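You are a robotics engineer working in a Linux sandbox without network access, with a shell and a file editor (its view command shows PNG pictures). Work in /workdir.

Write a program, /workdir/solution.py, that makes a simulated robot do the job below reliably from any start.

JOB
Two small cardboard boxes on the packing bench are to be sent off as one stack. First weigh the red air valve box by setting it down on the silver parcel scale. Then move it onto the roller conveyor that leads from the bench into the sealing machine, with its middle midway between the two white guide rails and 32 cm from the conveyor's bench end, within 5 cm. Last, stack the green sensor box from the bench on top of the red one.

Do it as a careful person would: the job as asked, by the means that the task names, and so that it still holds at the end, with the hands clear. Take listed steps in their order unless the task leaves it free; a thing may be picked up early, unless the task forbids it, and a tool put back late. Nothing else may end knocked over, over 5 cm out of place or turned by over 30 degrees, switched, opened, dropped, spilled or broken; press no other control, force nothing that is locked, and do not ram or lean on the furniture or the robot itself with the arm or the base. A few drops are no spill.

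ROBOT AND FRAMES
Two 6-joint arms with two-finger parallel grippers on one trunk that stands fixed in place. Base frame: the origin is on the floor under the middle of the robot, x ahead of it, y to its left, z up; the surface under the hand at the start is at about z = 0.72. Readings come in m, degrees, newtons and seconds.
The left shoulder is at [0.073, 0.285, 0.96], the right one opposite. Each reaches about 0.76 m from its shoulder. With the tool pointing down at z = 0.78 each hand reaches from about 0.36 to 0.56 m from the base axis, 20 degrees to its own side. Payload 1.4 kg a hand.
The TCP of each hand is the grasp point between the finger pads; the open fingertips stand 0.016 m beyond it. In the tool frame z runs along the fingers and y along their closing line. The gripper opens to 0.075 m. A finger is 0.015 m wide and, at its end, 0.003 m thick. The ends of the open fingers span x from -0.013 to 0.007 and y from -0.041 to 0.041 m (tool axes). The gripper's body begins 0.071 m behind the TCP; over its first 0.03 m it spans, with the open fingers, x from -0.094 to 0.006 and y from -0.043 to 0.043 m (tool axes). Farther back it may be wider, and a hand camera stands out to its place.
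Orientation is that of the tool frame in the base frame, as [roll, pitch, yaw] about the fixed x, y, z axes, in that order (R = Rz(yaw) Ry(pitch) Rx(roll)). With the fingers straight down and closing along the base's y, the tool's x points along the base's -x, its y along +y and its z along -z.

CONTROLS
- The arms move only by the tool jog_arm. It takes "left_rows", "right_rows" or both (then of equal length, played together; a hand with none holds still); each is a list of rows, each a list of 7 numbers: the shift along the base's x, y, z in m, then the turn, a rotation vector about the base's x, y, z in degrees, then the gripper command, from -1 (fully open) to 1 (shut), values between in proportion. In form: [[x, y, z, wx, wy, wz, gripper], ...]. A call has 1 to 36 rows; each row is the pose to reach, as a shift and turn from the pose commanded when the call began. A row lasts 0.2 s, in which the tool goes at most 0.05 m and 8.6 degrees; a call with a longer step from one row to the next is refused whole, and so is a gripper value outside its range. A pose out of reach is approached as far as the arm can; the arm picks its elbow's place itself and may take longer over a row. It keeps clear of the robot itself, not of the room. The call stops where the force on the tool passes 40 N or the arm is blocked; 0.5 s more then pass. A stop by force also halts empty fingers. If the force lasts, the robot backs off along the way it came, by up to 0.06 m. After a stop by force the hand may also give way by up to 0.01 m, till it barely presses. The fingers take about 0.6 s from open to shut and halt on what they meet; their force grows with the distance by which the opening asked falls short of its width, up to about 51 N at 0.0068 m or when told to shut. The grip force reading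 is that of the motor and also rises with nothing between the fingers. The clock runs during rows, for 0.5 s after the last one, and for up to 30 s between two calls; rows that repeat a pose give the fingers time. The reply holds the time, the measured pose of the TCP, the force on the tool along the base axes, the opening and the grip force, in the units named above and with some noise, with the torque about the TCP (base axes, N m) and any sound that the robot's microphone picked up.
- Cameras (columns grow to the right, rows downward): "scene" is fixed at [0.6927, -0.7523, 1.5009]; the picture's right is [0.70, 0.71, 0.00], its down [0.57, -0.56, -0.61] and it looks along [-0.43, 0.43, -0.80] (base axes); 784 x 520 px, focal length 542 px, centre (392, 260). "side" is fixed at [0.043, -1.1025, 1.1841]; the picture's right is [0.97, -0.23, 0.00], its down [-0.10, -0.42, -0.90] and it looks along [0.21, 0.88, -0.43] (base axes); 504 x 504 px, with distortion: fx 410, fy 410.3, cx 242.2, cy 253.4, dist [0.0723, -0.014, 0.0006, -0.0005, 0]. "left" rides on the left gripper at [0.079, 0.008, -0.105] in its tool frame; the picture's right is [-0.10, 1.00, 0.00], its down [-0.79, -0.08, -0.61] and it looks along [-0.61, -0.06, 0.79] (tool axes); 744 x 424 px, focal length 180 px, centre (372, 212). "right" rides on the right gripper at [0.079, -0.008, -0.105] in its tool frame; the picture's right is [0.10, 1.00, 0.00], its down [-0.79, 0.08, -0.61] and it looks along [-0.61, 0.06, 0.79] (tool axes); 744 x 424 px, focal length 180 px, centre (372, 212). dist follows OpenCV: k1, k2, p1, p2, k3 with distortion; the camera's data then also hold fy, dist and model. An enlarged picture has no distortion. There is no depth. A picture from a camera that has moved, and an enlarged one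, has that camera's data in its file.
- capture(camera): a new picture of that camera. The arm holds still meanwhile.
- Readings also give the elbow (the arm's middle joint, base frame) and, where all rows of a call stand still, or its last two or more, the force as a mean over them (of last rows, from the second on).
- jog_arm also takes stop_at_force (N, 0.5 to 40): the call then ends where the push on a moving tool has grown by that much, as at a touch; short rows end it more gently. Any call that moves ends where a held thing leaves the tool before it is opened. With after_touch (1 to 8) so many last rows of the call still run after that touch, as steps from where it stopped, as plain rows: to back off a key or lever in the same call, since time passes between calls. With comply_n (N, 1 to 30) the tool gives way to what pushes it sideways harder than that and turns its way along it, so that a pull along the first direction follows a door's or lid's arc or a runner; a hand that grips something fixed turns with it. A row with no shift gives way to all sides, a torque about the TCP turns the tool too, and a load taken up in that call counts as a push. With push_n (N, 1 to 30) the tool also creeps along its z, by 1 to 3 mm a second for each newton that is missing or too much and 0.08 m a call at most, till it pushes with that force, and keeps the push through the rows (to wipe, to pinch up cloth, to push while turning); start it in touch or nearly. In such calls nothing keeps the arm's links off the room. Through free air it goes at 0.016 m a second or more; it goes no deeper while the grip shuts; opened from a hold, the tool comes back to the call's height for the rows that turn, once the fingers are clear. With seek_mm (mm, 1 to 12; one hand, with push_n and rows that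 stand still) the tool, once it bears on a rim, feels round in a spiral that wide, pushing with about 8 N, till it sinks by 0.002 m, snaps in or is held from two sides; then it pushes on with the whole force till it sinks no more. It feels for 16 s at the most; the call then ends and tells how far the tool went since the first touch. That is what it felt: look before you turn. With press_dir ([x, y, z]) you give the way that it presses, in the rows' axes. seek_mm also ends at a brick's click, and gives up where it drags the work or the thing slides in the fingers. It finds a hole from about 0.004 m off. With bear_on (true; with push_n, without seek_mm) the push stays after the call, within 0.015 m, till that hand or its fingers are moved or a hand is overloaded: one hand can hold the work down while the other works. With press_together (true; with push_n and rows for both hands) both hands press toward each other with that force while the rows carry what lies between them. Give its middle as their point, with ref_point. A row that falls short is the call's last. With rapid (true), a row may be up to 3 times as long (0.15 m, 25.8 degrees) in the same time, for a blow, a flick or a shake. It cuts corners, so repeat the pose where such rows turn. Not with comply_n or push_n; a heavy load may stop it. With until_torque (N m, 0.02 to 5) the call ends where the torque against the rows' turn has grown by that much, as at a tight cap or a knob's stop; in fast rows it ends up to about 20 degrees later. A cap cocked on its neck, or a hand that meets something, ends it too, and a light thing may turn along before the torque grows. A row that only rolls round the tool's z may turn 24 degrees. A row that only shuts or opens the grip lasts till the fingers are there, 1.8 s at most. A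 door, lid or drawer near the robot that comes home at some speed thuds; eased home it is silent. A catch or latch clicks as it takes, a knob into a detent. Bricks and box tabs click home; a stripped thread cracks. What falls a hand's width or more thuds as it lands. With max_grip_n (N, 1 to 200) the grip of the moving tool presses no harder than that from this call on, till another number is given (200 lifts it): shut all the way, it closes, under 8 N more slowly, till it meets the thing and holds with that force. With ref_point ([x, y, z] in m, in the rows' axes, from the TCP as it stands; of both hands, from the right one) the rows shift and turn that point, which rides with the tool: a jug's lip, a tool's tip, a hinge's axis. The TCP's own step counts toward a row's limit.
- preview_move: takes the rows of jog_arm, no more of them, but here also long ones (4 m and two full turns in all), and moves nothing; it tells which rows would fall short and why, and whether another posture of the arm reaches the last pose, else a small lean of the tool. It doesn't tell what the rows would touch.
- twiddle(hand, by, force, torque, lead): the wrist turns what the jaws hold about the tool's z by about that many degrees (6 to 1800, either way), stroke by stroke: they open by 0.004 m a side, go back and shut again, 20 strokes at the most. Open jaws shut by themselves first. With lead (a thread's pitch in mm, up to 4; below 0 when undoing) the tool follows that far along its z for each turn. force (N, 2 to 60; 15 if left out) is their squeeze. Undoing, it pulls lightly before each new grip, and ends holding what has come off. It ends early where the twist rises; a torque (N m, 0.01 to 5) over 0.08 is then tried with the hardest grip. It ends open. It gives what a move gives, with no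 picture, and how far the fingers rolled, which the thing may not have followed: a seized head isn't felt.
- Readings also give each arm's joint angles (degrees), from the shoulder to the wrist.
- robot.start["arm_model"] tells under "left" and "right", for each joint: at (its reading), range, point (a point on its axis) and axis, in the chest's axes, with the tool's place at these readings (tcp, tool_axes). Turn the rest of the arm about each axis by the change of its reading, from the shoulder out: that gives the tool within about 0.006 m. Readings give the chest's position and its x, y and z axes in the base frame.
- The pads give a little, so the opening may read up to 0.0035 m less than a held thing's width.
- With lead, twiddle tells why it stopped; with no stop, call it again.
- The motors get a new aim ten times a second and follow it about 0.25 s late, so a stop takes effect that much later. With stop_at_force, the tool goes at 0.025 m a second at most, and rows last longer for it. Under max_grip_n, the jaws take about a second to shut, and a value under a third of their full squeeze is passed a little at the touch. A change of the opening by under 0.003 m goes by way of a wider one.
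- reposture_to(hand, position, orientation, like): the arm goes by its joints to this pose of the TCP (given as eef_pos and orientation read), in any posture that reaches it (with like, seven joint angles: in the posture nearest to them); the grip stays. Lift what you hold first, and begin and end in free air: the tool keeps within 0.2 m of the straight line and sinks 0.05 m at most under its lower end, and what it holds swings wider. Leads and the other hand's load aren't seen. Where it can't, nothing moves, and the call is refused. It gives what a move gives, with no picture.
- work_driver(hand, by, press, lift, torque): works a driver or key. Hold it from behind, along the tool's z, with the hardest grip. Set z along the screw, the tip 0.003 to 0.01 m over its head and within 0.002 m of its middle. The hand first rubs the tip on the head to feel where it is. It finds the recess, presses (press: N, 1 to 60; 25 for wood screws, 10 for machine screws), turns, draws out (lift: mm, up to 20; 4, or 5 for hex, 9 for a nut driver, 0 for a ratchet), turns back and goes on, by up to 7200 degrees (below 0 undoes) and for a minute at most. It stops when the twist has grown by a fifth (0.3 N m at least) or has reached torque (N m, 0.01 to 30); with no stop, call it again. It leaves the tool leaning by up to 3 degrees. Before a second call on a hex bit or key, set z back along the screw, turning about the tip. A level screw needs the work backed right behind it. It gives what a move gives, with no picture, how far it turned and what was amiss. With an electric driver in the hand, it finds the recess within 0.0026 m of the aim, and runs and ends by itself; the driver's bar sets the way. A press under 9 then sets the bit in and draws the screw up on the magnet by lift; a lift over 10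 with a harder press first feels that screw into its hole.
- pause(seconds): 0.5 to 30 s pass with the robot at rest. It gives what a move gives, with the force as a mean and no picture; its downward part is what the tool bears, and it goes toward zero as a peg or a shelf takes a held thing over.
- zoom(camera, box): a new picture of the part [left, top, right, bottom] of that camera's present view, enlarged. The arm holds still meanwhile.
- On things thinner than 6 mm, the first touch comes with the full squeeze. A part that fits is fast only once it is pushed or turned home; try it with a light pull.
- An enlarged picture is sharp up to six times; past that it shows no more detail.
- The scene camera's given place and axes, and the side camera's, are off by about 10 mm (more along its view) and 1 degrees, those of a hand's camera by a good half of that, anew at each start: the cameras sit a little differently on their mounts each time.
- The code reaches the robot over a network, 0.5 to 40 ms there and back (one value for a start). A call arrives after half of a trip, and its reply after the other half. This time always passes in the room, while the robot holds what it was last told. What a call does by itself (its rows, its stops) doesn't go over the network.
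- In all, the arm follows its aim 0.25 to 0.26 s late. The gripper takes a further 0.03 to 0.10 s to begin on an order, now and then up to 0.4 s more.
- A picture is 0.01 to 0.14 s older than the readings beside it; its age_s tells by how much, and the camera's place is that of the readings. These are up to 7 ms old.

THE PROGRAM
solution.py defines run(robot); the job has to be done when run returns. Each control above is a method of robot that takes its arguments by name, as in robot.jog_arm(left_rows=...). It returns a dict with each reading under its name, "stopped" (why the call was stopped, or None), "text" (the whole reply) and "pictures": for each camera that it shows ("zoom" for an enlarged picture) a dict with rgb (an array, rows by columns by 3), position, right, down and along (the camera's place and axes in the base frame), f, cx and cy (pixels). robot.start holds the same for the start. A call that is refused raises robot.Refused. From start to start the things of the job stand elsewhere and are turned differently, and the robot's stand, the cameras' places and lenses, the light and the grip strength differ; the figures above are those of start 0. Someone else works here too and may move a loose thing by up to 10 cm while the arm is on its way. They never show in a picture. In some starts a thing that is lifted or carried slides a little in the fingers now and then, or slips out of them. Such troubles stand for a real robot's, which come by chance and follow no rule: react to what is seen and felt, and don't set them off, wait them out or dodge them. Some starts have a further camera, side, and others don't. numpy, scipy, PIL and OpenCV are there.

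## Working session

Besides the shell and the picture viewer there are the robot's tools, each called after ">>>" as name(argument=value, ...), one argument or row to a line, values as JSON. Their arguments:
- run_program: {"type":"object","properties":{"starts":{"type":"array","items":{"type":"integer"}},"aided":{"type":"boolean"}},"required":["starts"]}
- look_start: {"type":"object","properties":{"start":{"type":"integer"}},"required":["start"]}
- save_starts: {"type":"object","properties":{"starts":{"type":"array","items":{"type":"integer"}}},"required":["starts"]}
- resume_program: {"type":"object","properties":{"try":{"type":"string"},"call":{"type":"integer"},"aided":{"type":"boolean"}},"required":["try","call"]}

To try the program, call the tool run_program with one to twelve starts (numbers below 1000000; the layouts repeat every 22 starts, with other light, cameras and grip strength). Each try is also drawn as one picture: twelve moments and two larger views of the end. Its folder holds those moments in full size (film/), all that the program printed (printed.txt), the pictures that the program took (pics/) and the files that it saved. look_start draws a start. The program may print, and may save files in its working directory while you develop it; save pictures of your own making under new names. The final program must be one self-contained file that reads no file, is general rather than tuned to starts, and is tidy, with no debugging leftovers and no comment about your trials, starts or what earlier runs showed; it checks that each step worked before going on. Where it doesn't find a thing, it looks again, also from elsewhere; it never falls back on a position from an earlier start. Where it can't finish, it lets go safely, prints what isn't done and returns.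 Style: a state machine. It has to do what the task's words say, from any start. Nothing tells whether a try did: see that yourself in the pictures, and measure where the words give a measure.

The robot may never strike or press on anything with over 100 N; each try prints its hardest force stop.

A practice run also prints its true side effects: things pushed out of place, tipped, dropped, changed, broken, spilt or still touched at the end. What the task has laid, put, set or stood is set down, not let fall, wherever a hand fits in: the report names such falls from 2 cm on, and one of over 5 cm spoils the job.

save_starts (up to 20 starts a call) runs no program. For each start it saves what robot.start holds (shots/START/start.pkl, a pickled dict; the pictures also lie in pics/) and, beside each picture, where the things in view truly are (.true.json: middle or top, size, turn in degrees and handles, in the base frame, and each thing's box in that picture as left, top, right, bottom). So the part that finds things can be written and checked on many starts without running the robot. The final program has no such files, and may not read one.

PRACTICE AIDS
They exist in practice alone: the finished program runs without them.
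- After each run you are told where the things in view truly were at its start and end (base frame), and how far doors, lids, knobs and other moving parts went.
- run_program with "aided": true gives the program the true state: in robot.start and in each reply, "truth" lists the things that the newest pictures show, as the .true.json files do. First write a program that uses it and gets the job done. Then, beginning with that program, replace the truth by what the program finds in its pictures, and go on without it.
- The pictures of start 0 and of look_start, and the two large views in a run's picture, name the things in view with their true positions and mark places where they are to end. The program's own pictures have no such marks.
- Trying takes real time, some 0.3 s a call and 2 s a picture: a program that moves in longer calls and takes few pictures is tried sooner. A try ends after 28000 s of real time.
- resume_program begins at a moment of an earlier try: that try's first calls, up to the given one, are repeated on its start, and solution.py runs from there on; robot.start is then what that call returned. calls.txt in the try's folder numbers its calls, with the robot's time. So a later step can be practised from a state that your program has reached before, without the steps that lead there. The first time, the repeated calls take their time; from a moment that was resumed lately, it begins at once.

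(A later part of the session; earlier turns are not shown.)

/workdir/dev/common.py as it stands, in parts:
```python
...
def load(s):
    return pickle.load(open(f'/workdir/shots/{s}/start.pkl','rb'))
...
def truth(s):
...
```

```bash
cd /workdir; ls; ls src dev; wc -l src/*; cat src/a_geometry.py src/b_view.py
```

```text
dev
pics
runs
shots
solution.py
src
start0
dev:
build.sh
calib.py
common.py
finger.py
finger2.py
kin.py
lib.py
mean_left.npy
mean_right.npy
probe.py
s1.png
s2.png
sheet.png
sheet.py
t_box.py
t_box2.py
t_scale.py
tab.py

src:
a_geometry.py
b_view.py
c_box.py
d_scale.py
f_arm.py
   92 src/a_geometry.py
  172 src/b_view.py
  168 src/c_box.py
   78 src/d_scale.py
   85 src/f_arm.py
  595 total
"""Weigh the red box, set it on the conveyor and stack the green box on it.

The program is a state machine (class Job).  Fixed cameras give a first idea of where things
are; every grasp and every placing is then aimed with the camera of the hand that does it.
Lengths are in metres and angles in degrees, in the base frame unless said otherwise.
"""
import itertools
from dataclasses import dataclass, field, replace

import cv2
import numpy as np
from scipy import ndimage
from scipy.spatial.transform import Rotation

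X, Y, Z = np.eye(3)
BENCH_Z = 0.722


# ------------------------------------------------------------------------------------ geometry

def unit(v):
    return np.asarray(v, float) / np.linalg.norm(v)


def turn(rotvec):
    """Rotation matrix of a rotation vector in degrees."""
    return Rotation.from_rotvec(rotvec, degrees=True).as_matrix()


def rotvec(R):
    return Rotation.from_matrix(R).as_rotvec(degrees=True)


def angle_between(a, b):
    return np.degrees(np.arccos(np.clip(unit(a) @ unit(b), -1, 1)))


def shortest_turn(a, b):
    """The smallest rotation that takes direction a to direction b."""
    axis = np.cross(a, b)
    if np.linalg.norm(axis) < 1e-9:
        return np.eye(3)
    return turn(unit(axis) * angle_between(a, b))


def heading(v):
    return np.degrees(np.arctan2(v[1], v[0]))


def wrap(angle, period=360.0):
    return (angle + period / 2) % period - period / 2


def flat_distance(a, b):
    return float(np.hypot(a[0] - b[0], a[1] - b[1]))


class Pose:
    """A place p and a rotation R."""

    def __init__(self, p, R):
        self.p, self.R = np.array(p, float), np.array(R, float)

    @staticmethod
    def level(x, y, z, yaw):
        return Pose([x, y, z], turn(Z * yaw))

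    def __matmul__(self, other):
        return Pose(self.p + self.R @ other.p, self.R @ other.R)

    def inverse(self):
        return Pose(-self.R.T @ self.p, self.R.T)

    def apply(self, points):
        return np.asarray(points) @ self.R.T + self.p

    def shifted(self, step):
        return Pose(self.p + step, self.R)

    def turned(self, R, about):
        return Pose(about + R @ (self.p - about), R @ self.R)

    @property
    def yaw(self):
        return heading(self.R[:, 0])


def rectangle(centre, half_a, half_b):
    centre, a, b = (np.asarray(v, float) for v in (centre, half_a, half_b))
    return np.array([centre - a - b, centre + a - b, centre + a + b, centre - a + b])


# ------------------------------------------------------------------------------------ pictures

class View:
    """A picture without distortion or colour cast, and the pinhole camera that took it."""

    def __init__(self, picture, camera=None):
        rgb = np.asarray(picture["rgb"], np.float32)
        self.f, self.centre = picture["f"], np.array([picture["cx"], picture["cy"]]) - 0.5
        if picture.get("dist") is not None:
            ideal = np.array([[self.f, 0, self.centre[0]], [0, self.f, self.centre[1]], [0, 0, 1]])
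            real = ideal.copy()
            real[1, 1] = picture.get("fy", self.f)
            rgb = cv2.undistort(rgb, real, np.asarray(picture["dist"], float), None, ideal)
        few = rgb[::4, ::4].reshape(-1, 3)
        neutral = few[(np.ptp(few, axis=1) < 0.25 * few.max(axis=1)) & (few.max(axis=1) < 245)]
        cast = neutral.mean(axis=0) if len(neutral) > 100 else np.ones(3)
        self.rgb = rgb * (cast.mean() / cast).astype(np.float32)
        self.grey = self.rgb.mean(axis=2)
        self.size = np.array(rgb.shape[1::-1])
        self.hidden = np.zeros(self.grey.shape, bool)
        axes = np.array([picture["right"], picture["down"], picture["along"]], float).T
        self.camera = camera or Pose(picture["position"], Rotation.from_matrix(axes).as_matrix())

    def depth(self, points):
        return (np.asarray(points) - self.camera.p) @ self.camera.R[:, 2]

    def project(self, points):
        local = (np.asarray(points) - self.camera.p) @ self.camera.R
        return self.centre + self.f * local[..., :2] / np.maximum(local[..., 2:], 1e-3)

    def rays(self, pixels):
        flat = (np.asarray(pixels, float) - self.centre) / self.f
        return np.concatenate([flat, np.ones_like(flat[..., :1])], axis=-1) @ self.camera.R.T

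    def on_plane(self, pixel, z):
        """Where the ray of a pixel comes down to height z, or None."""
        ray = self.rays(pixel)
        if ray[2] > -0.05 or z >= self.camera.p[2]:
            return None
        return self.camera.p + ray * (z - self.camera.p[2]) / ray[2]

    def shows(self, points, margin=0):
        pixels = self.project(points)
        inside = np.all((pixels >= margin) & (pixels <= self.size - 1 - margin), axis=-1)
        return inside & (self.depth(points) > 0.02)

    @staticmethod
    def sample(image, pixels):
        """Values of an image at a two-dimensional array of pixels."""
        pixels = np.clip(pixels, -1e4, 1e4).astype(np.float32)
        return cv2.remap(image, pixels, None, cv2.INTER_LINEAR, borderMode=cv2.BORDER_REPLICATE)

    def plan(self, frame, radius, cell):
        """The picture laid onto a square in a frame's xy plane, and the cells that are seen."""
        ticks = np.arange(-round(radius / cell), round(radius / cell) + 1) * cell
        x, y = np.meshgrid(ticks, ticks)
        points = frame.apply(np.stack([x, y, 0 * x], axis=-1))
        pixels = self.project(points)
        seen = self.shows(points, 2) & (self.sample(self.hidden.astype(np.float32), pixels) < 0.5)
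        blur = np.clip(0.4 * cell * self.f / np.linalg.norm(frame.p - self.camera.p), 0.3, 5)
        return self.sample(cv2.GaussianBlur(self.rgb, (0, 0), blur), pixels), seen

    def sees(self, points, margin):
        """Which points lie in the picture and are not behind the hand."""
        u, v = np.clip(np.rint(self.project(points)), 0, self.size - 1).astype(int).T
        return self.shows(points, margin) & ~self.hidden[v, u]


def find_edges(image, pixels, outward, reach, kind="drop", width=2):
    """Along each outward direction, the offset and strength of the best drop, step or valley."""
    offsets = np.arange(-(reach + width), reach + width + 0.25, 0.5)
    along = outward[:, ::-1] * [1, -1]
    line = pixels[:, None] + offsets[None, :, None] * outward[:, None]
    profile = sum(View.sample(image, line + side * along[:, None]) for side in (-1, 0, 1)) / 3
    taps = np.arange(-2 * width, 2 * width + 1) / 2
    bell = np.exp(-2 * (taps / width) ** 2)
    kernel = bell.mean() - bell if kind == "valley" else -taps * bell
    drop = ndimage.correlate1d(profile, 2 * kernel / np.abs(kernel).sum(), axis=1, mode="nearest")
    drop = np.abs(drop) if kind == "step" else drop
    liking = np.where(np.abs(offsets) <= reach, 1 - 0.4 * (offsets / reach) ** 2, 0)
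    best = np.clip(np.argmax(drop * liking, axis=1), 1, len(offsets) - 2)
    before, peak, after = (drop[np.arange(len(best)), best + k] for k in (-1, 0, 1))
    fine = np.clip((after - before) / np.maximum(2 * (2 * peak - before - after), 1e-6), -1, 1)
    return offsets[best] + fine / 2, peak


NO_EDGES = np.zeros((0, 3)), np.zeros((0, 2)), np.zeros(0), np.zeros(0)


def fit_edges(view, pose, measure, reaches, prior):
    """Move a pose until its model's edges lie on the picture's.

    measure(pose, reach) yields model points, outward directions in the picture, the offsets at
    which the edges were seen and weights.  prior(pose) gives residuals in standard deviations.
    Returns the pose and the share of the edge points that agree with it.
    """
    def nudged(pose, step):
        return Pose(pose.p + step[:3] / 1000, turn(step[3:]) @ pose.R)

    agreement = 0.0
    for reach in reaches:
        points, outward, offsets, weights = map(np.concatenate, zip(*measure(pose, reach), NO_EDGES))
        if np.count_nonzero(weights) < 10:
            return pose, 0.0
        seen = np.sum(view.project(pose.apply(points)) * outward, axis=1) + offsets

        def errors(pose):
            edge = np.sum(view.project(pose.apply(points)) * outward, axis=1) - seen
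            return np.concatenate([edge, prior(pose)])

        for spread in (reach / 2, reach / 4, max(reach / 8, 0.5)):
            error = errors(pose)
            slope = np.array([errors(nudged(pose, d)) - error for d in np.eye(6) * 0.05]).T / 0.05
            weight = np.ones(len(error))
            weight[:len(seen)] = weights / (1 + (error[:len(seen)] / spread) ** 2) / (2 * spread) ** 2
            normal = slope.T @ (slope * weight[:, None]) + 1e-4 * np.eye(6)
            pose = nudged(pose, -np.linalg.solve(normal, slope.T @ (weight * error)))
        agreement = np.mean((np.abs(errors(pose)[:len(seen)]) < 1.5) & (weights > 0.1))
    return pose, float(agreement)


def outline_points(view, pose, corners, spacing):
    """Points along the outline of a convex model polygon, and their outward directions."""
    pixels = view.project(pose.apply(corners))
    points, outward = [], []
    for i in range(len(corners)):
        side = pixels[i] - pixels[i - 1]
        length = np.linalg.norm(side)
        if length < 1.5:
            continue
        normal = np.array([side[1], -side[0]]) / length
        normal *= np.sign(normal @ (pixels[i] - pixels.mean(axis=0))) or 1
        count = int(np.clip(length / spacing, 1, 40))
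        for share in (np.arange(count) + 1) / (count + 1):
            points.append(corners[i - 1] + share * (corners[i] - corners[i - 1]))
            outward.append(normal)
    return np.array(points).reshape(-1, 3), np.array(outward).reshape(-1, 2)


def edges_across(view, pose, points, normals, reach, kind, image=None, width=2):
    """Measures the edges at model points, given the normals that lie in the model's surface."""
    keep = view.sees(pose.apply(points), 4)
    points, normals = points[keep], normals[keep]
    if not keep.any():
        return NO_EDGES
    pixels = view.project(pose.apply(points))
    along = view.project(pose.apply(points + 0.002 * np.cross(normals, Z))) - pixels
    outward = along[:, ::-1] * [1, -1] / np.linalg.norm(along, axis=1, keepdims=True)
    beyond = view.project(pose.apply(points + 0.002 * normals)) - pixels
    outward *= np.sign(np.sum(outward * beyond, axis=1, keepdims=True))
    image = view.grey if image is None else image
    offsets, strength = find_edges(image, pixels, outward, reach, kind, width)
    return points, outward, offsets, np.clip((strength - 2) / 10, 0, 1)


def line_points(start, end, normal, count):
    return np.linspace(start, end, count), np.tile(np.asarray(normal, float), (count, 1))


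def resting_prior(guess, height_doubt, tilt_doubt):
    """Holds a pose to the height and the tilt of a guess, and leaves the rest free."""
    up = guess.R[2]
    return lambda pose: np.append(np.degrees((pose.R @ up)[:2]) / tilt_doubt,
                                  (pose.p[2] - guess.p[2]) / height_doubt)


@dataclass
class Sighting:
    pose: Pose
    quality: float      # 0 to 1: how well the model matches the picture
```

```bash
cd /workdir; cat src/c_box.py src/d_scale.py
```

```text
# --------------------------------------------------------------------------------------- boxes

WHITE, COLOUR = 1, 2
RESTING_TURNS = [np.eye(3), turn(X * 90), turn(X * -90), turn(X * 180), turn(Y * 90), turn(Y * -90)]


class Box:
    """A white box with coloured ends and a coloured band along its top and each side."""

    def __init__(self, name, size, channel, top_band):
        self.name, self.size, self.channel = name, np.array(size), channel
        a, b, c = self.half = self.size / 2
        self.corners = np.array(list(itertools.product((-a, a), (-b, b), (-c, c))))
        band, side = top_band * b, 0.3 * c
        self.patches = [
            (COLOUR, Z, rectangle([0, b - band, c], a * X, band * Y)),
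            (WHITE, Z, rectangle([0, -band, c], a * X, (b - band) * Y)),
            (WHITE, -Z, rectangle([0, 0, -c], a * X, b * Y))]
        for s in (-1, 1):
            self.patches += [
                (COLOUR, s * X, rectangle([s * a, 0, 0], b * Y, c * Z)),
                (COLOUR, s * Y, rectangle([0, s * b, c - side], a * X, side * Z)),
                (WHITE, s * Y, rectangle([0, s * b, -side], a * X, (c - side) * Z))]

    def height(self, R):
        return float(np.abs(R[2]) @ self.size)

    def chroma(self, view):
        """How strongly each pixel has the box's colour, and the mask of those that surely do."""
        r, g, b = cv2.split(cv2.GaussianBlur(view.rgb, (0, 0), 0.6))
        if self.channel == "red":
            chroma = r - g - np.maximum(g - b, 0) - np.maximum(b - g, 0)
            mask = (chroma > 0.17 * (r + g) + 4)
        else:
            chroma = np.minimum(g - r, 1.6 * (g - b))
            mask = (chroma > 0.11 * (r + g) + 4)
        return np.maximum(chroma, 0), mask

    def facing(self, view, pose):
        eye = pose.inverse().apply(view.camera.p)
        return [patch for patch in self.patches if patch[1] @ (eye - patch[2][0]) > 0]

    def draw(self, view, pose, shape, corner=(0, 0), scale=1.0):
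        """The labels WHITE and COLOUR in a window of the picture."""
        labels = np.zeros(shape, np.uint8)
        for label, _, corners in sorted(self.facing(view, pose), key=lambda patch: patch[0]):
            pixels = (view.project(pose.apply(corners)) - corner + 0.5) * scale - 0.5
            cv2.fillConvexPoly(labels, (np.clip(pixels, -2e4, 2e4) * 16).astype(np.int32), label,
                               shift=4)
        return labels


class BoxFinder:
    """Finds the pose of one box in one view."""

    def __init__(self, box, view):
        self.box, self.view = box, view
        self.chroma, mask = box.chroma(view)
        self.mask = ndimage.binary_fill_holes(cv2.morphologyEx(
            mask.astype(np.uint8), cv2.MORPH_CLOSE, np.ones((3, 3), np.uint8)))
        self.hidden = view.hidden
        self.mask &= ~self.hidden

    def overlap(self, pose):
        pixels = self.view.project(pose.apply(self.box.corners))
        pad = 0.15 * np.ptp(pixels, axis=0).max()
        low = np.clip(pixels.min(axis=0) - pad, 0, self.view.size).astype(int)
        high = np.clip(pixels.max(axis=0) + pad, 0, self.view.size).astype(int)
        if min(high - low) < 4:
            return 0.0
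        step = max(1, int(max(high - low) / 120))
        window = np.s_[low[1]:high[1]:step, low[0]:high[0]:step]
        seen = self.mask[window]
        drawn = self.box.draw(self.view, pose, seen.shape, low - (step - 1) / 2, 1 / step) == COLOUR
        drawn &= ~self.hidden[window]
        return np.count_nonzero(drawn & seen) / max(np.count_nonzero(drawn | seen), 1)

    def measure(self, pose, reach):
        view = self.view
        labels = self.box.draw(view, pose, self.mask.shape)
        for label, _, corners in self.box.facing(view, pose):
            points, outward = outline_points(view, pose, corners, 4)
            keep = view.shows(pose.apply(points), 4)
            points, outward = points[keep], outward[keep]
            pixels = view.project(pose.apply(points))
            u, v = np.rint(pixels + 2 * outward).astype(int).T
            keep = (labels[v, u] < label) & ~self.hidden[v, u]
            if not keep.any():
                continue
            points, outward, pixels = points[keep], outward[keep], pixels[keep]
            if label == COLOUR:
                offsets, drop = find_edges(self.chroma, pixels, outward, reach)
                weights = np.clip((drop - 3) / 12, 0, 1)
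            else:
                offsets, drop = find_edges(view.grey, pixels, outward, min(reach, 4), "step")
                weights = np.clip((drop - 2) / 12, 0, 1) * (0.5 if reach <= 4 else 0.11)
            yield points, outward, offsets, weights

    def refine(self, pose, prior):
        extent = np.ptp(self.view.project(pose.apply(self.box.corners)), axis=0).max()
        reaches = [max(share * extent, 3) for share in (0.12, 0.08, 0.05, 0.03, 0.02)] + [3]
        pose, agreement = fit_edges(self.view, pose, self.measure, reaches, prior)
        return Sighting(pose, self.overlap(pose) * agreement)

    def blobs(self, z, near, within):
        """Pixel centres of the groups of coloured spots that may belong to the box."""
        count, _, stats, centres = cv2.connectedComponentsWithStats(self.mask.astype(np.uint8))
        spots = []
        for i in range(1, count):
            place = self.view.on_plane(centres[i], z)
            if place is not None and flat_distance(place, near) < within:
                area = stats[i, cv2.CC_STAT_AREA] * (self.view.depth(place) / self.view.f) ** 2
                if 1e-4 < area < 0.08:
                    spots.append((stats[i, cv2.CC_STAT_AREA], centres[i], place))
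        groups = []
        for area, centre, place in sorted(spots, key=lambda spot: -spot[0]):
            for group in groups:
                if flat_distance(place, group[0][2]) < 0.7 * self.box.size[0]:
                    group.append((area, centre, place))
                    break
            else:
                groups.append([(area, centre, place)])
        return [np.average([s[1] for s in g], 0, [s[0] for s in g]) for g in groups[:5]]

    def guesses(self, pixel, floor, rest):
        """The best poses, by overlap, of a box that rests on a floor and shows at a pixel."""
        view, z = self.view, floor + self.box.height(rest) / 2
        first = view.on_plane(pixel, z)
        scale = min(1.0, 36 * view.depth(first) / (view.f * self.box.size[0]))
        corner = pixel - 56 / scale
        shrink = np.array([[scale, 0, 0], [0, scale, 0]])
        shrink[:, 2] = (0.5 - corner) * scale - 0.5
        seen, visible = (cv2.warpAffine(cv2.blur(image.astype(np.float32), (int(1 / scale),) * 2),
                                        shrink, (112, 112)) for image in (self.mask, ~self.hidden))
        ranked = []
        for yaw in range(0, 360, 10):
            pose, score = Pose(first, turn(Z * yaw) @ rest), 0.0
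            for slack in (20, 8):
                drawn = self.box.draw(view, pose, seen.shape, corner, scale) == COLOUR
                drawn = drawn[slack:-slack, slack:-slack].astype(np.float32)
                common = cv2.matchTemplate(seen, drawn, cv2.TM_CCORR)
                either = cv2.matchTemplate(visible, drawn, cv2.TM_CCORR) + seen.sum() - common
                _, score, _, shift = cv2.minMaxLoc(common / np.maximum(either, 1))
                place = view.on_plane(view.project(pose.p) + (np.array(shift) - slack) / scale, z)
                pose = pose if place is None else Pose(place, pose.R)
            ranked.append((score, pose))
        peaks = [r for i, r in enumerate(ranked)
                 if r[0] >= max(ranked[i - 1][0], ranked[(i + 1) % len(ranked)][0], 0.15)]
        return [pose for _, pose in sorted(peaks, key=lambda r: -r[0])[:4]]

    def search(self, floor, near, within, doubt, rests=RESTING_TURNS[:1]):
        """The best sighting of the box at rest near a place; doubt is (height, tilt)."""
        best = None
        for pixel in self.blobs(floor + self.box.half[2], near, within):
            for rest in rests:
                if self.view.on_plane(pixel, floor + self.box.height(rest) / 2) is None:
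                    continue
                for guess in self.guesses(pixel, floor, rest):
                    sighting = self.refine(guess, resting_prior(guess, *doubt))
                    if best is None or sighting.quality > best.quality:
                        best = sighting
        return best


RED = Box("red box", (0.13, 0.06, 0.05), "red", 0.41)
GREEN = Box("green box", (0.09, 0.055, 0.04), "green", 0.43)


# --------------------------------------------------------------------------------------- scale

SCALE_Z = BENCH_Z + 0.018
SCALE_HALF = np.array([0.11, 0.085])    # the scale's frame lies in its top, x toward the display
DISPLAY, DISPLAY_HALF = np.array([0.086, 0.0, 0.0]), np.array([0.012, 0.03])
BUTTON, BUTTON_RADIUS = np.array([0.086, 0.055, 0.0]), 0.0095
PAN = np.array([-0.018, 0.0, 0.0])


def rounded_outline(centre, half, corner, count):
    """Points and normals along the straight parts of a rectangle with rounded corners."""
    a, b = half[0] * X, half[1] * Y
    sides = [line_points(centre + n - t + corner * unit(t), centre + n + t - corner * unit(t),
                         unit(n), count) for n, t in ((a, b), (-a, b), (b, a), (-b, a))]
    return tuple(map(np.concatenate, zip(*sides)))


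RING = np.array([turn(Z * angle) @ X for angle in range(0, 360, 30)])
SCALE_EDGES = [rounded_outline(np.zeros(3), SCALE_HALF, 0.02, 24),
               rounded_outline(DISPLAY, DISPLAY_HALF, 0.003, 8),
               (BUTTON + BUTTON_RADIUS * RING, RING)]


def scale_guesses(view, near, within, cell=0.003):
    """The poses at which the scale's edges best match the directions of those in the picture."""
    frame = Pose.level(near[0], near[1], SCALE_Z, 0)
    rgb, seen = view.plan(frame, within + 0.15, cell)
    dx, dy = (cv2.Sobel(np.log(rgb + 20), cv2.CV_32F, *order) / 8 for order in ((1, 0), (0, 1)))
    power = (dx * dx + dy * dy).sum(axis=2) + 0.03 ** 2
    directions = np.dstack([(dx * dx - dy * dy).sum(axis=2), (2 * dx * dy).sum(axis=2)])
    directions = cv2.GaussianBlur(directions * (seen / power)[..., None], (0, 0), 0.8)
    points, normals = map(np.concatenate, zip(*SCALE_EDGES))
    middle = int(0.14 / cell)
    ranked = []
    for yaw in range(0, 360, 4):
        u, v = np.rint((points @ turn(Z * yaw).T)[:, :2] / cell).astype(int).T + middle
        twice = 2 * (np.arctan2(normals[:, 1], normals[:, 0]) + np.radians(yaw))
        template = np.zeros((2 * middle + 1, 2 * middle + 1, 2), np.float32)
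        np.add.at(template, (v, u), np.stack([np.cos(twice), np.sin(twice)], axis=1))
        match = cv2.matchTemplate(directions.astype(np.float32), template, cv2.TM_CCORR)
        _, score, _, place = cv2.minMaxLoc(match)
        x, y = (np.array(place) + middle - len(seen) // 2) * cell
        ranked.append((score, frame @ Pose.level(x, y, 0, yaw)))
    peaks = [r for i, r in enumerate(ranked)
             if r[0] >= max(ranked[i - 1][0], ranked[(i + 1) % len(ranked)][0])]
    return [pose for _, pose in sorted(peaks, key=lambda r: -r[0])[:6]]


def refine_scale(view, guess, doubt):
    """Fits the scale's edges; only a pale green display and a dark button make a good match."""
    def measure(pose, reach):
        for (points, normals), kind, sign in zip(SCALE_EDGES, ("step", "step", "drop"), (1, 1, -1)):
            yield edges_across(view, pose, points, sign * normals, reach, kind)

    def colour(points):
        points = points[view.sees(pose.apply(points), 1)]
        if len(points) < 4:
            return None
        return np.median(View.sample(view.rgb, view.project(pose.apply(points))[None])[0], axis=0)

    per_metre = view.f / view.depth(guess.p)
    reaches = [max(length * per_metre, 2.5) for length in (0.012, 0.008, 0.005, 0.003)]
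    pose, agreement = fit_edges(view, guess, measure, reaches, resting_prior(guess, *doubt))
    display = colour(rounded_outline(DISPLAY, 0.8 * DISPLAY_HALF, 0.001, 6)[0])
    button, around = (colour(BUTTON + share * BUTTON_RADIUS * RING) for share in (0.7, 1.5))
    greenness = 0.0 if display is None else 1 - (display[0] + display[2]) / (2 * display[1] + 1)
    darkness = 0.0 if button is None or around is None else 1 - button.sum() / (around.sum() + 1)
    marks = np.clip(greenness / 0.05, 0, 1) * (greenness < 0.25) + np.clip(darkness / 0.25, 0, 1)
    shown = np.mean(view.sees(pose.apply(SCALE_EDGES[0][0]), 2))
    return Sighting(pose, agreement * min(marks / 1.3, 1) * min(shown / 0.6, 1))


def find_scale(view, near, within, doubt):
    guesses = [pose for pose in scale_guesses(view, near, within) if view.shows(pose.p)]
    return max((refine_scale(view, guess, doubt) for guess in guesses),
               key=lambda sighting: sighting.quality, default=None)
```

```bash
cd /workdir; cat src/f_arm.py; cat dev/common.py dev/calib.py dev/sheet.py dev/build.sh; cat solution.py
```

```text
# ---------------------------------------------------------------------------------------- arms

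FULLY_OPEN = 0.075
DOWN = np.diag([-1.0, 1.0, -1.0])               # fingers down, closing along y
WRIST_TO_TCP = np.array([0.044, 0.0, 0.1663])   # in tool axes
SHOULDER_OFFSET, UPPER_ARM, FOREARM, WRIST_LINK = 0.02, 0.264, 0.2522, 0.074
FOREARM_BEND = np.arctan2(0.06, 0.245)
JOINT_LOW = np.array([-140, -80, 0, -84, 8, -112])
JOINT_HIGH = np.array([140, 112, 168, 84, 172, 112])

# The edges of a finger as its camera sees them: (tool x, distance from the pad, tool z).
FINGER_EDGE = np.array([
    [-0.041, 0, -0.032], [-0.032, 0, -0.018], [-0.0215, 0, -0.001], [-0.0115, 0, 0.011],
    [-0.007, 0, 0.016], [0.004, 0, 0.0165], [0.005, 0.002, 0.016], [0.005, 0.006, -0.003],
    [0.005, 0.008, -0.012], [0.005, 0.0135, -0.027], [0.005, 0.023, -0.049], [0.005, 0.025, -0.055]])


def finger_edge(side, opening):
    return (FINGER_EDGE + [0, opening / 2, 0]) * [1, side, 1]


class Linkage:
    """The kinematics of one arm.  Joint angles count as the right arm's do."""

    def __init__(self, base):
        self.base = np.array(base, float)

    def solve(self, p, R):
        """Joint angles for (arrays of) tool poses, and how far the arm is from being stretched."""
        def dot(a, b):
            return np.sum(a * b, axis=-1)

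        wrist = p - R @ WRIST_TO_TCP - self.base
        azimuth = np.arctan2(wrist[..., 1], wrist[..., 0])
        out = np.stack([np.cos(azimuth), np.sin(azimuth), 0 * azimuth], axis=-1)
        across = np.cross(Z, out)
        x, z = R[..., 0], R[..., 2]
        lean = np.arctan2(dot(z, out), -z[..., 2])
        r = dot(wrist, out) - WRIST_LINK * np.sin(lean) - SHOULDER_OFFSET
        h = wrist[..., 2] + WRIST_LINK * np.cos(lean)
        span = np.hypot(r, h)
        bend = np.arccos(np.clip(
            (span ** 2 - UPPER_ARM ** 2 - FOREARM ** 2) / (2 * UPPER_ARM * FOREARM), -1, 1))
        shoulder = np.arctan2(r, h) - np.arctan2(FOREARM * np.sin(bend),
                                                 UPPER_ARM + FOREARM * np.cos(bend))
        elbow = bend + FOREARM_BEND
        inward = -np.cos(lean)[..., None] * out - np.sin(lean)[..., None] * Z
        joints = [azimuth, shoulder, elbow, np.pi - lean - shoulder - elbow,
                  np.arccos(np.clip(dot(z, across), -1, 1)),
                  np.arctan2(dot(np.cross(inward, x), z), dot(inward, x))]
        return np.degrees(np.stack(joints, axis=-1)), UPPER_ARM + FOREARM - span

    def pose(self, joints):
        azimuth, shoulder, elbow, wrist, swing, roll = joints
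        upper = turn(Y * shoulder)
        fore = turn(Y * (shoulder + elbow - np.degrees(FOREARM_BEND)))
        hand = turn(Y * (shoulder + elbow + wrist))
        R = hand @ turn(X * (swing - 90)) @ turn(Z * roll)
        p = (SHOULDER_OFFSET * X + UPPER_ARM * upper[:, 2] + FOREARM * fore[:, 2]
             + WRIST_LINK * hand[:, 2] + R @ WRIST_TO_TCP)
        return Pose(self.base, turn(Z * azimuth)) @ Pose(p, R)

    def spare(self, p, R):
        """The reach to spare at (arrays of) tool poses; below zero where they cannot be taken."""
        joints, slack = self.solve(p, R)
        return np.where(np.all((joints > JOINT_LOW) & (joints < JOINT_HIGH), axis=-1), slack, -1.0)

    def within_reach(self, pose, spare=0.008):
        """The pose, drawn toward the shoulder if it lies too far out."""
        for _ in range(40):
            if self.solve(pose.p, pose.R)[1] >= spare:
                break
            pose = pose.shifted(0.005 * unit((self.base - pose.p) * [1, 1, 0]))
        return pose

    def sweep(self, start, end):
        """Poses from start to end by way of the joints, never lower than the straight line."""
        first, last = (self.solve(pose.p, pose.R)[0] for pose in (start, end))
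        shares = np.linspace(0, 1, 3 + int(np.abs(last - first).max() / 4))[1:-1]
        poses = [self.pose(first + share * (last - first)) for share in shares]
        for pose, share in zip(poses, shares):
            pose.p[2] = start.p[2] + share * (end.p[2] - start.p[2])
        return [self.within_reach(pose, 0.002) for pose in poses] + [end]


import pickle, json, glob, numpy as np, cv2
from scipy.spatial.transform import Rotation as Rot
def load(s):
    return pickle.load(open(f'/workdir/shots/{s}/start.pkl','rb'))
_T={}
def truth(s):
    L=s%22
    if L in _T: return _T[L]
    th={}
    for k in range(L,1000,22):
        for f in glob.glob(f'/workdir/shots/{k}/pics/*.true.json'):
            for t in json.load(open(f))['things']:
                n=t['name']
                if n=='parts pack': n='red' if t['size'][0]>0.11 else 'green'
                th[n]=t
    _T[L]=th
    return th
from common import *; from lib import *
from scipy.optimize import least_squares
def true_view(s,cam):
    """camera corrected with the true box places (development only)"""
    d=load(s); T=truth(s); v=View(d['pictures'][cam]); P=[];U=[]
    for B,n in((RED,'red'),(GREEN,'green')):
        g=BoxFinder(B,v).search(BENCH_Z,T[n]['centre'],0.15,(0.003,0.5))
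        if g is None or g.quality<0.3: continue
        P.append(Pose.level(*T[n]['centre'],T[n]['yaw']).apply(B.corners)); U.append(v.project(g.pose.apply(B.corners)))
    if not P: return v
    P=np.vstack(P);U=np.vstack(U); c0=v.camera
    def res(x):
        v.camera=Pose(c0.p+x[:3],turn(x[3:])@c0.R)
        return np.concatenate([(v.project(P)-U).ravel()/0.7,x[:3]/0.008,x[3:]/0.7])
    res(least_squares(res,np.zeros(6),x_scale=[.01]*3+[1]*3).x); return v
def room(s):
    t=truth(s)['infeed conveyor']; 
    return Pose.level(t['top'][0],t['top'][1],0,t['yaw']-90)@Pose([0.32,0,0],np.eye(3))
def plan(v,F,z,xr,yr,px=0.002):
    xs=np.arange(xr[0],xr[1],px); ys=np.arange(yr[1],yr[0],-px)
    G=np.stack(np.meshgrid(xs,ys)+(np.full((len(ys),len(xs)),z),),-1)
    W=F.apply(G); im=View.sample(v.rgb,v.project(W))*v.shows(W)[...,None]
    return np.clip(im,0,255).astype(np.uint8)[...,::-1].copy()
import sys, cv2, numpy as np
def sheet(files,out,cols=3,scale=1.0,labels=None):
    ims=[cv2.imread(f) if isinstance(f,str) else f for f in files]
    ims=[cv2.resize(i,None,fx=scale,fy=scale,interpolation=cv2.INTER_AREA) for i in ims]
    h=max(i.shape[0] for i in ims); w=max(i.shape[1] for i in ims)
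    rows=(len(ims)+cols-1)//cols
    S=np.zeros((rows*h,cols*w,3),np.uint8)
    for k,i in enumerate(ims):
        r,c=divmod(k,cols); S[r*h:r*h+i.shape[0],c*w:c*w+i.shape[1]]=i
        if labels: cv2.putText(S,str(labels[k]),(c*w+4,r*h+18),0,0.6,(0,255,255),2)
    cv2.imwrite(out,S)
if __name__=='__main__':
    cam=sys.argv[1]; a,b=int(sys.argv[2]),int(sys.argv[3])
    sheet([f'shots/{s}/pics/000_{cam}.png' for s in range(a,b)],'dev/sheet.png',3,float(sys.argv[4]),list(range(a,b)))
cd /workdir; cat src/[a-y]_*.py > dev/lib.py
import numpy as np, pickle, time
from scipy.spatial.transform import Rotation as Rot
def unit(v): v=np.asarray(v,float); return v/np.linalg.norm(v)
def rot(axis,deg): return Rot.from_rotvec(unit(axis)*np.radians(deg)).as_matrix()
def tool(yaw,pitch=0,roll=0):
    return rot([0,0,1],yaw)@rot([1,0,0],roll)@rot([0,1,0],-pitch)@np.diag([-1.,1,-1])
def run(robot):
    np.set_printoptions(precision=4,suppress=True,linewidth=200)
    log=[]; st={'r':robot.start}
    h='right'
    def rec(tag,r):
        log.append((tag,r)); return r
    def pose():
        r=st['r']; return np.array(r[h+'_eef_pos']),Rot.from_euler('xyz',r[h+'_orientation'],degrees=True).as_matrix()
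    def go(p,R,g=-1,it=2):
        for k in range(it):
            p0,R0=pose(); dp=np.array(p)-p0; w=Rot.from_matrix(R@R0.T).as_rotvec(degrees=True)
            n=int(max(1,np.ceil(np.linalg.norm(dp)/0.03),np.ceil(np.linalg.norm(w)/7)))
            rows=[[*(dp*(i+1)/n),*(w*(i+1)/n),g] for i in range(n)]
            t=time.time()
            r=robot.jog_arm(**{h+'_rows':[[float(x) for x in q] for q in rows]}); st['r']=r
            p1,R1=pose()
            print('go',k,n,'err',(p1-p)*1000,Rot.from_matrix(R1@R.T).as_rotvec(degrees=True),r['stopped'],r[h+'_wrist_force'],list(r.get('pictures',{})),round(time.time()-t,2))
        return r
    rec('start',robot.start)
    T=robot.start['truth']; 
    T=T['things'] if isinstance(T,dict) else T
    red=[t for t in T if t['name']=='parts pack' and t['size'][0]>0.1][0]
    grn=[t for t in T if t['name']=='parts pack' and t['size'][0]<0.1][0]
    for t in (red,grn):
        P=robot.start['pictures']['scene']; d=np.array(t['centre'])-P['position']; u=P['cx']+P['f']*(d@P['right'])/(d@P['along']); v=P['cy']+P['f']*(d@P['down'])/(d@P['along']); r=rec('zs',robot.zoom(camera='scene',box=[int(u-75),int(v-60),int(u+75),int(v+60)]))
    print(r['text']); print({k:v for k,v in r['pictures']['zoom'].items() if k!='rgb'},r['pictures']['zoom']['rgb'].shape, r.keys())
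    c=np.array(red['centre'])
    r=go([c[0],c[1],0.88],tool(red['yaw'])); print(r['text']); print(r.keys())
    for dz,yaw,pit in ((0.88,0,0),(0.82,0,0),(0.82,0,30),(0.84,70,0),(0.84,-70,0)):
        go([c[0],c[1],dz],tool(red['yaw']+yaw,pit))
        t=time.time()
        rec('cap',robot.capture(camera=h)); t1=time.time()
        r=rec('zoom',robot.zoom(camera=h,box=[232,72,512,312])); print(t1-t,time.time()-t1)
        rec('scene',robot.capture(camera='scene'))
    pickle.dump(log,open('log.pkl','wb'))
```

View /workdir/start0/pics/000_scene.png

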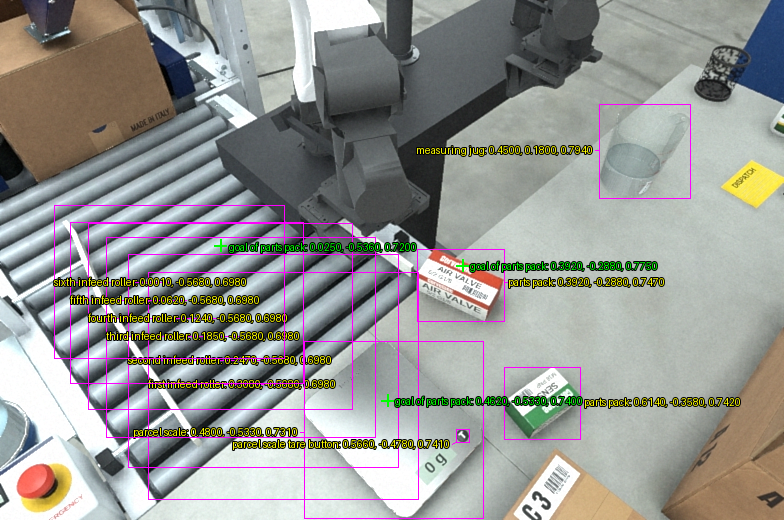

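```bash
cd /workdir; python dev/sheet.py scene 0 22 0.5; python - <<'E'
import sys; sys.path.insert(0,'dev')
from common import *
for s in range(22):
    T=truth(s)
    f=lambda t,k:(np.round(t[k][:2],3).tolist(),round(t['yaw']))
    print(s,'red',f(T['red'],'centre'),'green',f(T['green'],'centre'),'scale',f(T['parcel scale pan'],'top'),'conv',f(T['infeed conveyor'],'top'), 'side' in load(s)['pictures'])
print({k:v for k,v in truth(0).items()})
E
```

```text
0 red ([0.392, -0.288], 16) green ([0.614, -0.358], -100) scale ([0.462, -0.533], 90) conv ([0.025, -0.536], 90) True
1 red ([0.452, -0.229], -172) green ([0.592, -0.365], 110) scale ([0.425, -0.55], 90) conv ([0.025, -0.586], 90) True
2 red ([0.564, -0.245], 109) green ([0.726, -0.233], 56) scale ([0.549, -0.5], 90) conv ([0.075, -0.536], 90) True
3 red ([0.444, 0.148], -39) green ([0.535, 0.346], -147) scale ([0.599, 0.054], 135) conv ([0.362, -0.326], 135) True
4 red ([0.417, -0.289], 93) green ([0.548, -0.278], 167) scale ([0.423, -0.5], 90) conv ([0.025, -0.537], 90) True
5 red ([0.383, 0.222], -16) green ([0.314, 0.389], -97) scale ([0.569, 0.312], 180) conv ([0.536, -0.125], 180) True
6 red ([0.52, -0.29], -12) green ([0.589, -0.091], 73) scale ([0.512, -0.44], 90) conv ([0.075, -0.536], 90) True
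7 red ([0.483, -0.136], -10) green ([0.437, -0.256], 17) scale ([0.462, -0.451], 90) conv ([0.025, -0.537], 90) True
8 red ([0.442, -0.379], 24) green ([0.597, -0.248], 16) scale ([0.512, -0.538], 90) conv ([0.075, -0.537], 90) True
9 red ([0.517, -0.263], 75) green ([0.683, -0.16], -100) scale ([0.562, -0.444], 90) conv ([0.125, -0.537], 90) True
10 red ([0.478, -0.267], -65) green ([0.661, -0.25], -166) scale ([0.562, -0.457], 90) conv ([0.125, -0.537], 90) True
11 red ([0.381, -0.22], 98) green ([0.542, -0.262], 35) scale ([0.426, -0.5], 90) conv ([0.025, -0.537], 90) True
12 red ([0.485, -0.245], 114) green ([0.683, -0.16], -72) scale ([0.562, -0.482], 90) conv ([0.125, -0.586], 90) True
13 red ([0.448, 0.175], -29) green ([0.564, 0.247], -133) scale ([0.684, 0.048], 135) conv ([0.362, -0.326], 135) True
14 red ([0.414, -0.224], 89) green ([0.638, -0.186], -86) scale ([0.512, -0.512], 90) conv ([0.075, -0.586], 90) True
15 red ([0.433, -0.248], -50) green ([0.655, -0.315], 79) scale ([0.512, -0.559], 90) conv ([0.075, -0.537], 90) True
16 red ([0.433, 0.168], -45) green ([0.503, 0.233], 74) scale ([0.622, -0.014], 135) conv ([0.362, -0.326], 135) True
17 red ([0.498, -0.182], -75) green ([0.612, -0.213], 23) scale ([0.529, -0.45], 90) conv ([0.125, -0.487], 90) True
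18 red ([0.466, -0.215], -12) green ([0.551, -0.085], -33) scale ([0.462, -0.431], 90) conv ([0.025, -0.536], 90) True
19 red ([0.429, -0.418], 27) green ([0.57, -0.306], -54) scale ([0.515, -0.65], 90) conv ([0.025, -0.686], 90) True
20 red ([0.338, 0.275], -169) green ([0.299, 0.377], -1) scale ([0.568, 0.312], 180) conv ([0.536, -0.125], 180) True
21 red ([0.461, -0.155], 66) green ([0.673, -0.198], -28) scale ([0.512, -0.498], 90) conv ([0.075, -0.586], 90) True
{'red': {'name': 'parts pack', 'centre': [0.392, -0.288, 0.747], 'size': [0.13, 0.06, 0.05], 'yaw': 16.0, 'tilt': 0, 'foot_top_z': [0.722, 0.772], 'box': [204, 174, 289, 243]}, 'parcel scale pan': {'name': 'parcel scale pan', 'top': [0.462, -0.533, 0.74], 'size': [0.146, 0.14], 'yaw': 90.0}, 'infeed conveyor': {'name': 'infeed conveyor', 'top': [0.025, -0.536, 0.72], 'size': [0.12, 0.14], 'yaw': 90.0}, 'green': {'name': 'parts pack', 'centre': [0.614, -0.358, 0.742], 'size': [0.09, 0.055, 0.04], 'yaw': -100.0, 'tilt': 0, 'foot_top_z': [0.722, 0.762], 'box': [248, 259, 274, 281]}, 'first infeed roller': {'name': 'first infeed roller', 'centre': [0.308, -0.568, 0.698], 'moves': 'turns', 'axis': [0.0, -1.0, 0.0], 'pivot': [0.308, -0.536, 0.698], 'now': 0.0, 'shut_open': [0.0, 360.0], 'box': [0, 151, 235, 197]}, 'second infeed roller': {'name': 'second infeed roller', 'centre': [0.247, -0.568, 0.698], 'moves': 'turns', 'axis': [0.0, -1.0, 0.0], 'pivot': [0.247, -0.536, 0.698], 'now': 0.0, 'shut_open': [0.0, 360.0], 'box': [0, 116, 204, 168]}, 'parcel scale': {'name': 'parcel scale', 'centre': [0.48, -0.533, 0.731], 'size': [0.17, 0.22, 0.018], 'yaw': 90.0, 'tilt': 0, 'foot_top_z': [0.722, 0.74], 'box': [106, 206, 235, 271]}, 'measuring jug': {'name': 'measuring jug', 'centre': [0.45, 0.18, 0.794], 'size': [0.173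, 0.12, 0.145], 'yaw': 70.0, 'tilt': 0, 'foot_top_z': [0.722, 0.867], 'handles': [[0.477, 0.256, 0.802]], 'box': [451, 185, 562, 275]}, 'third infeed roller': {'name': 'third infeed roller', 'centre': [0.185, -0.568, 0.698], 'moves': 'turns', 'axis': [0.0, -1.0, 0.0], 'pivot': [0.185, -0.536, 0.698], 'now': 0.0, 'shut_open': [0.0, 360.0], 'box': [0, 68, 188, 129]}, 'fourth infeed roller': {'name': 'fourth infeed roller', 'centre': [0.124, -0.568, 0.698], 'moves': 'turns', 'axis': [0.0, -1.0, 0.0], 'pivot': [0.124, -0.536, 0.698], 'now': 0.0, 'shut_open': [0.0, 360.0]}, 'parcel scale tare button': {'name': 'parcel scale tare button', 'centre': [0.566, -0.478, 0.741], 'handles': [[0.566, -0.478, 0.743]], 'moves': 'slides', 'axis': [0.0, 0.0, -1.0], 'now': -0.0, 'shut_open': [0.0, 0.002]}, 'fifth infeed roller': {'name': 'fifth infeed roller', 'centre': [0.062, -0.568, 0.698], 'moves': 'turns', 'axis': [0.0, -1.0, 0.0], 'pivot': [0.062, -0.536, 0.698], 'now': 0.0, 'shut_open': [0.0, 360.0]}, 'sixth infeed roller': {'name': 'sixth infeed roller', 'centre': [0.001, -0.568, 0.698], 'moves': 'turns', 'axis': [0.0, -1.0, 0.0], 'pivot': [0.001, -0.536, 0.698], 'now': 0.0, 'shut_open': [0.0, 360.0]}}
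```

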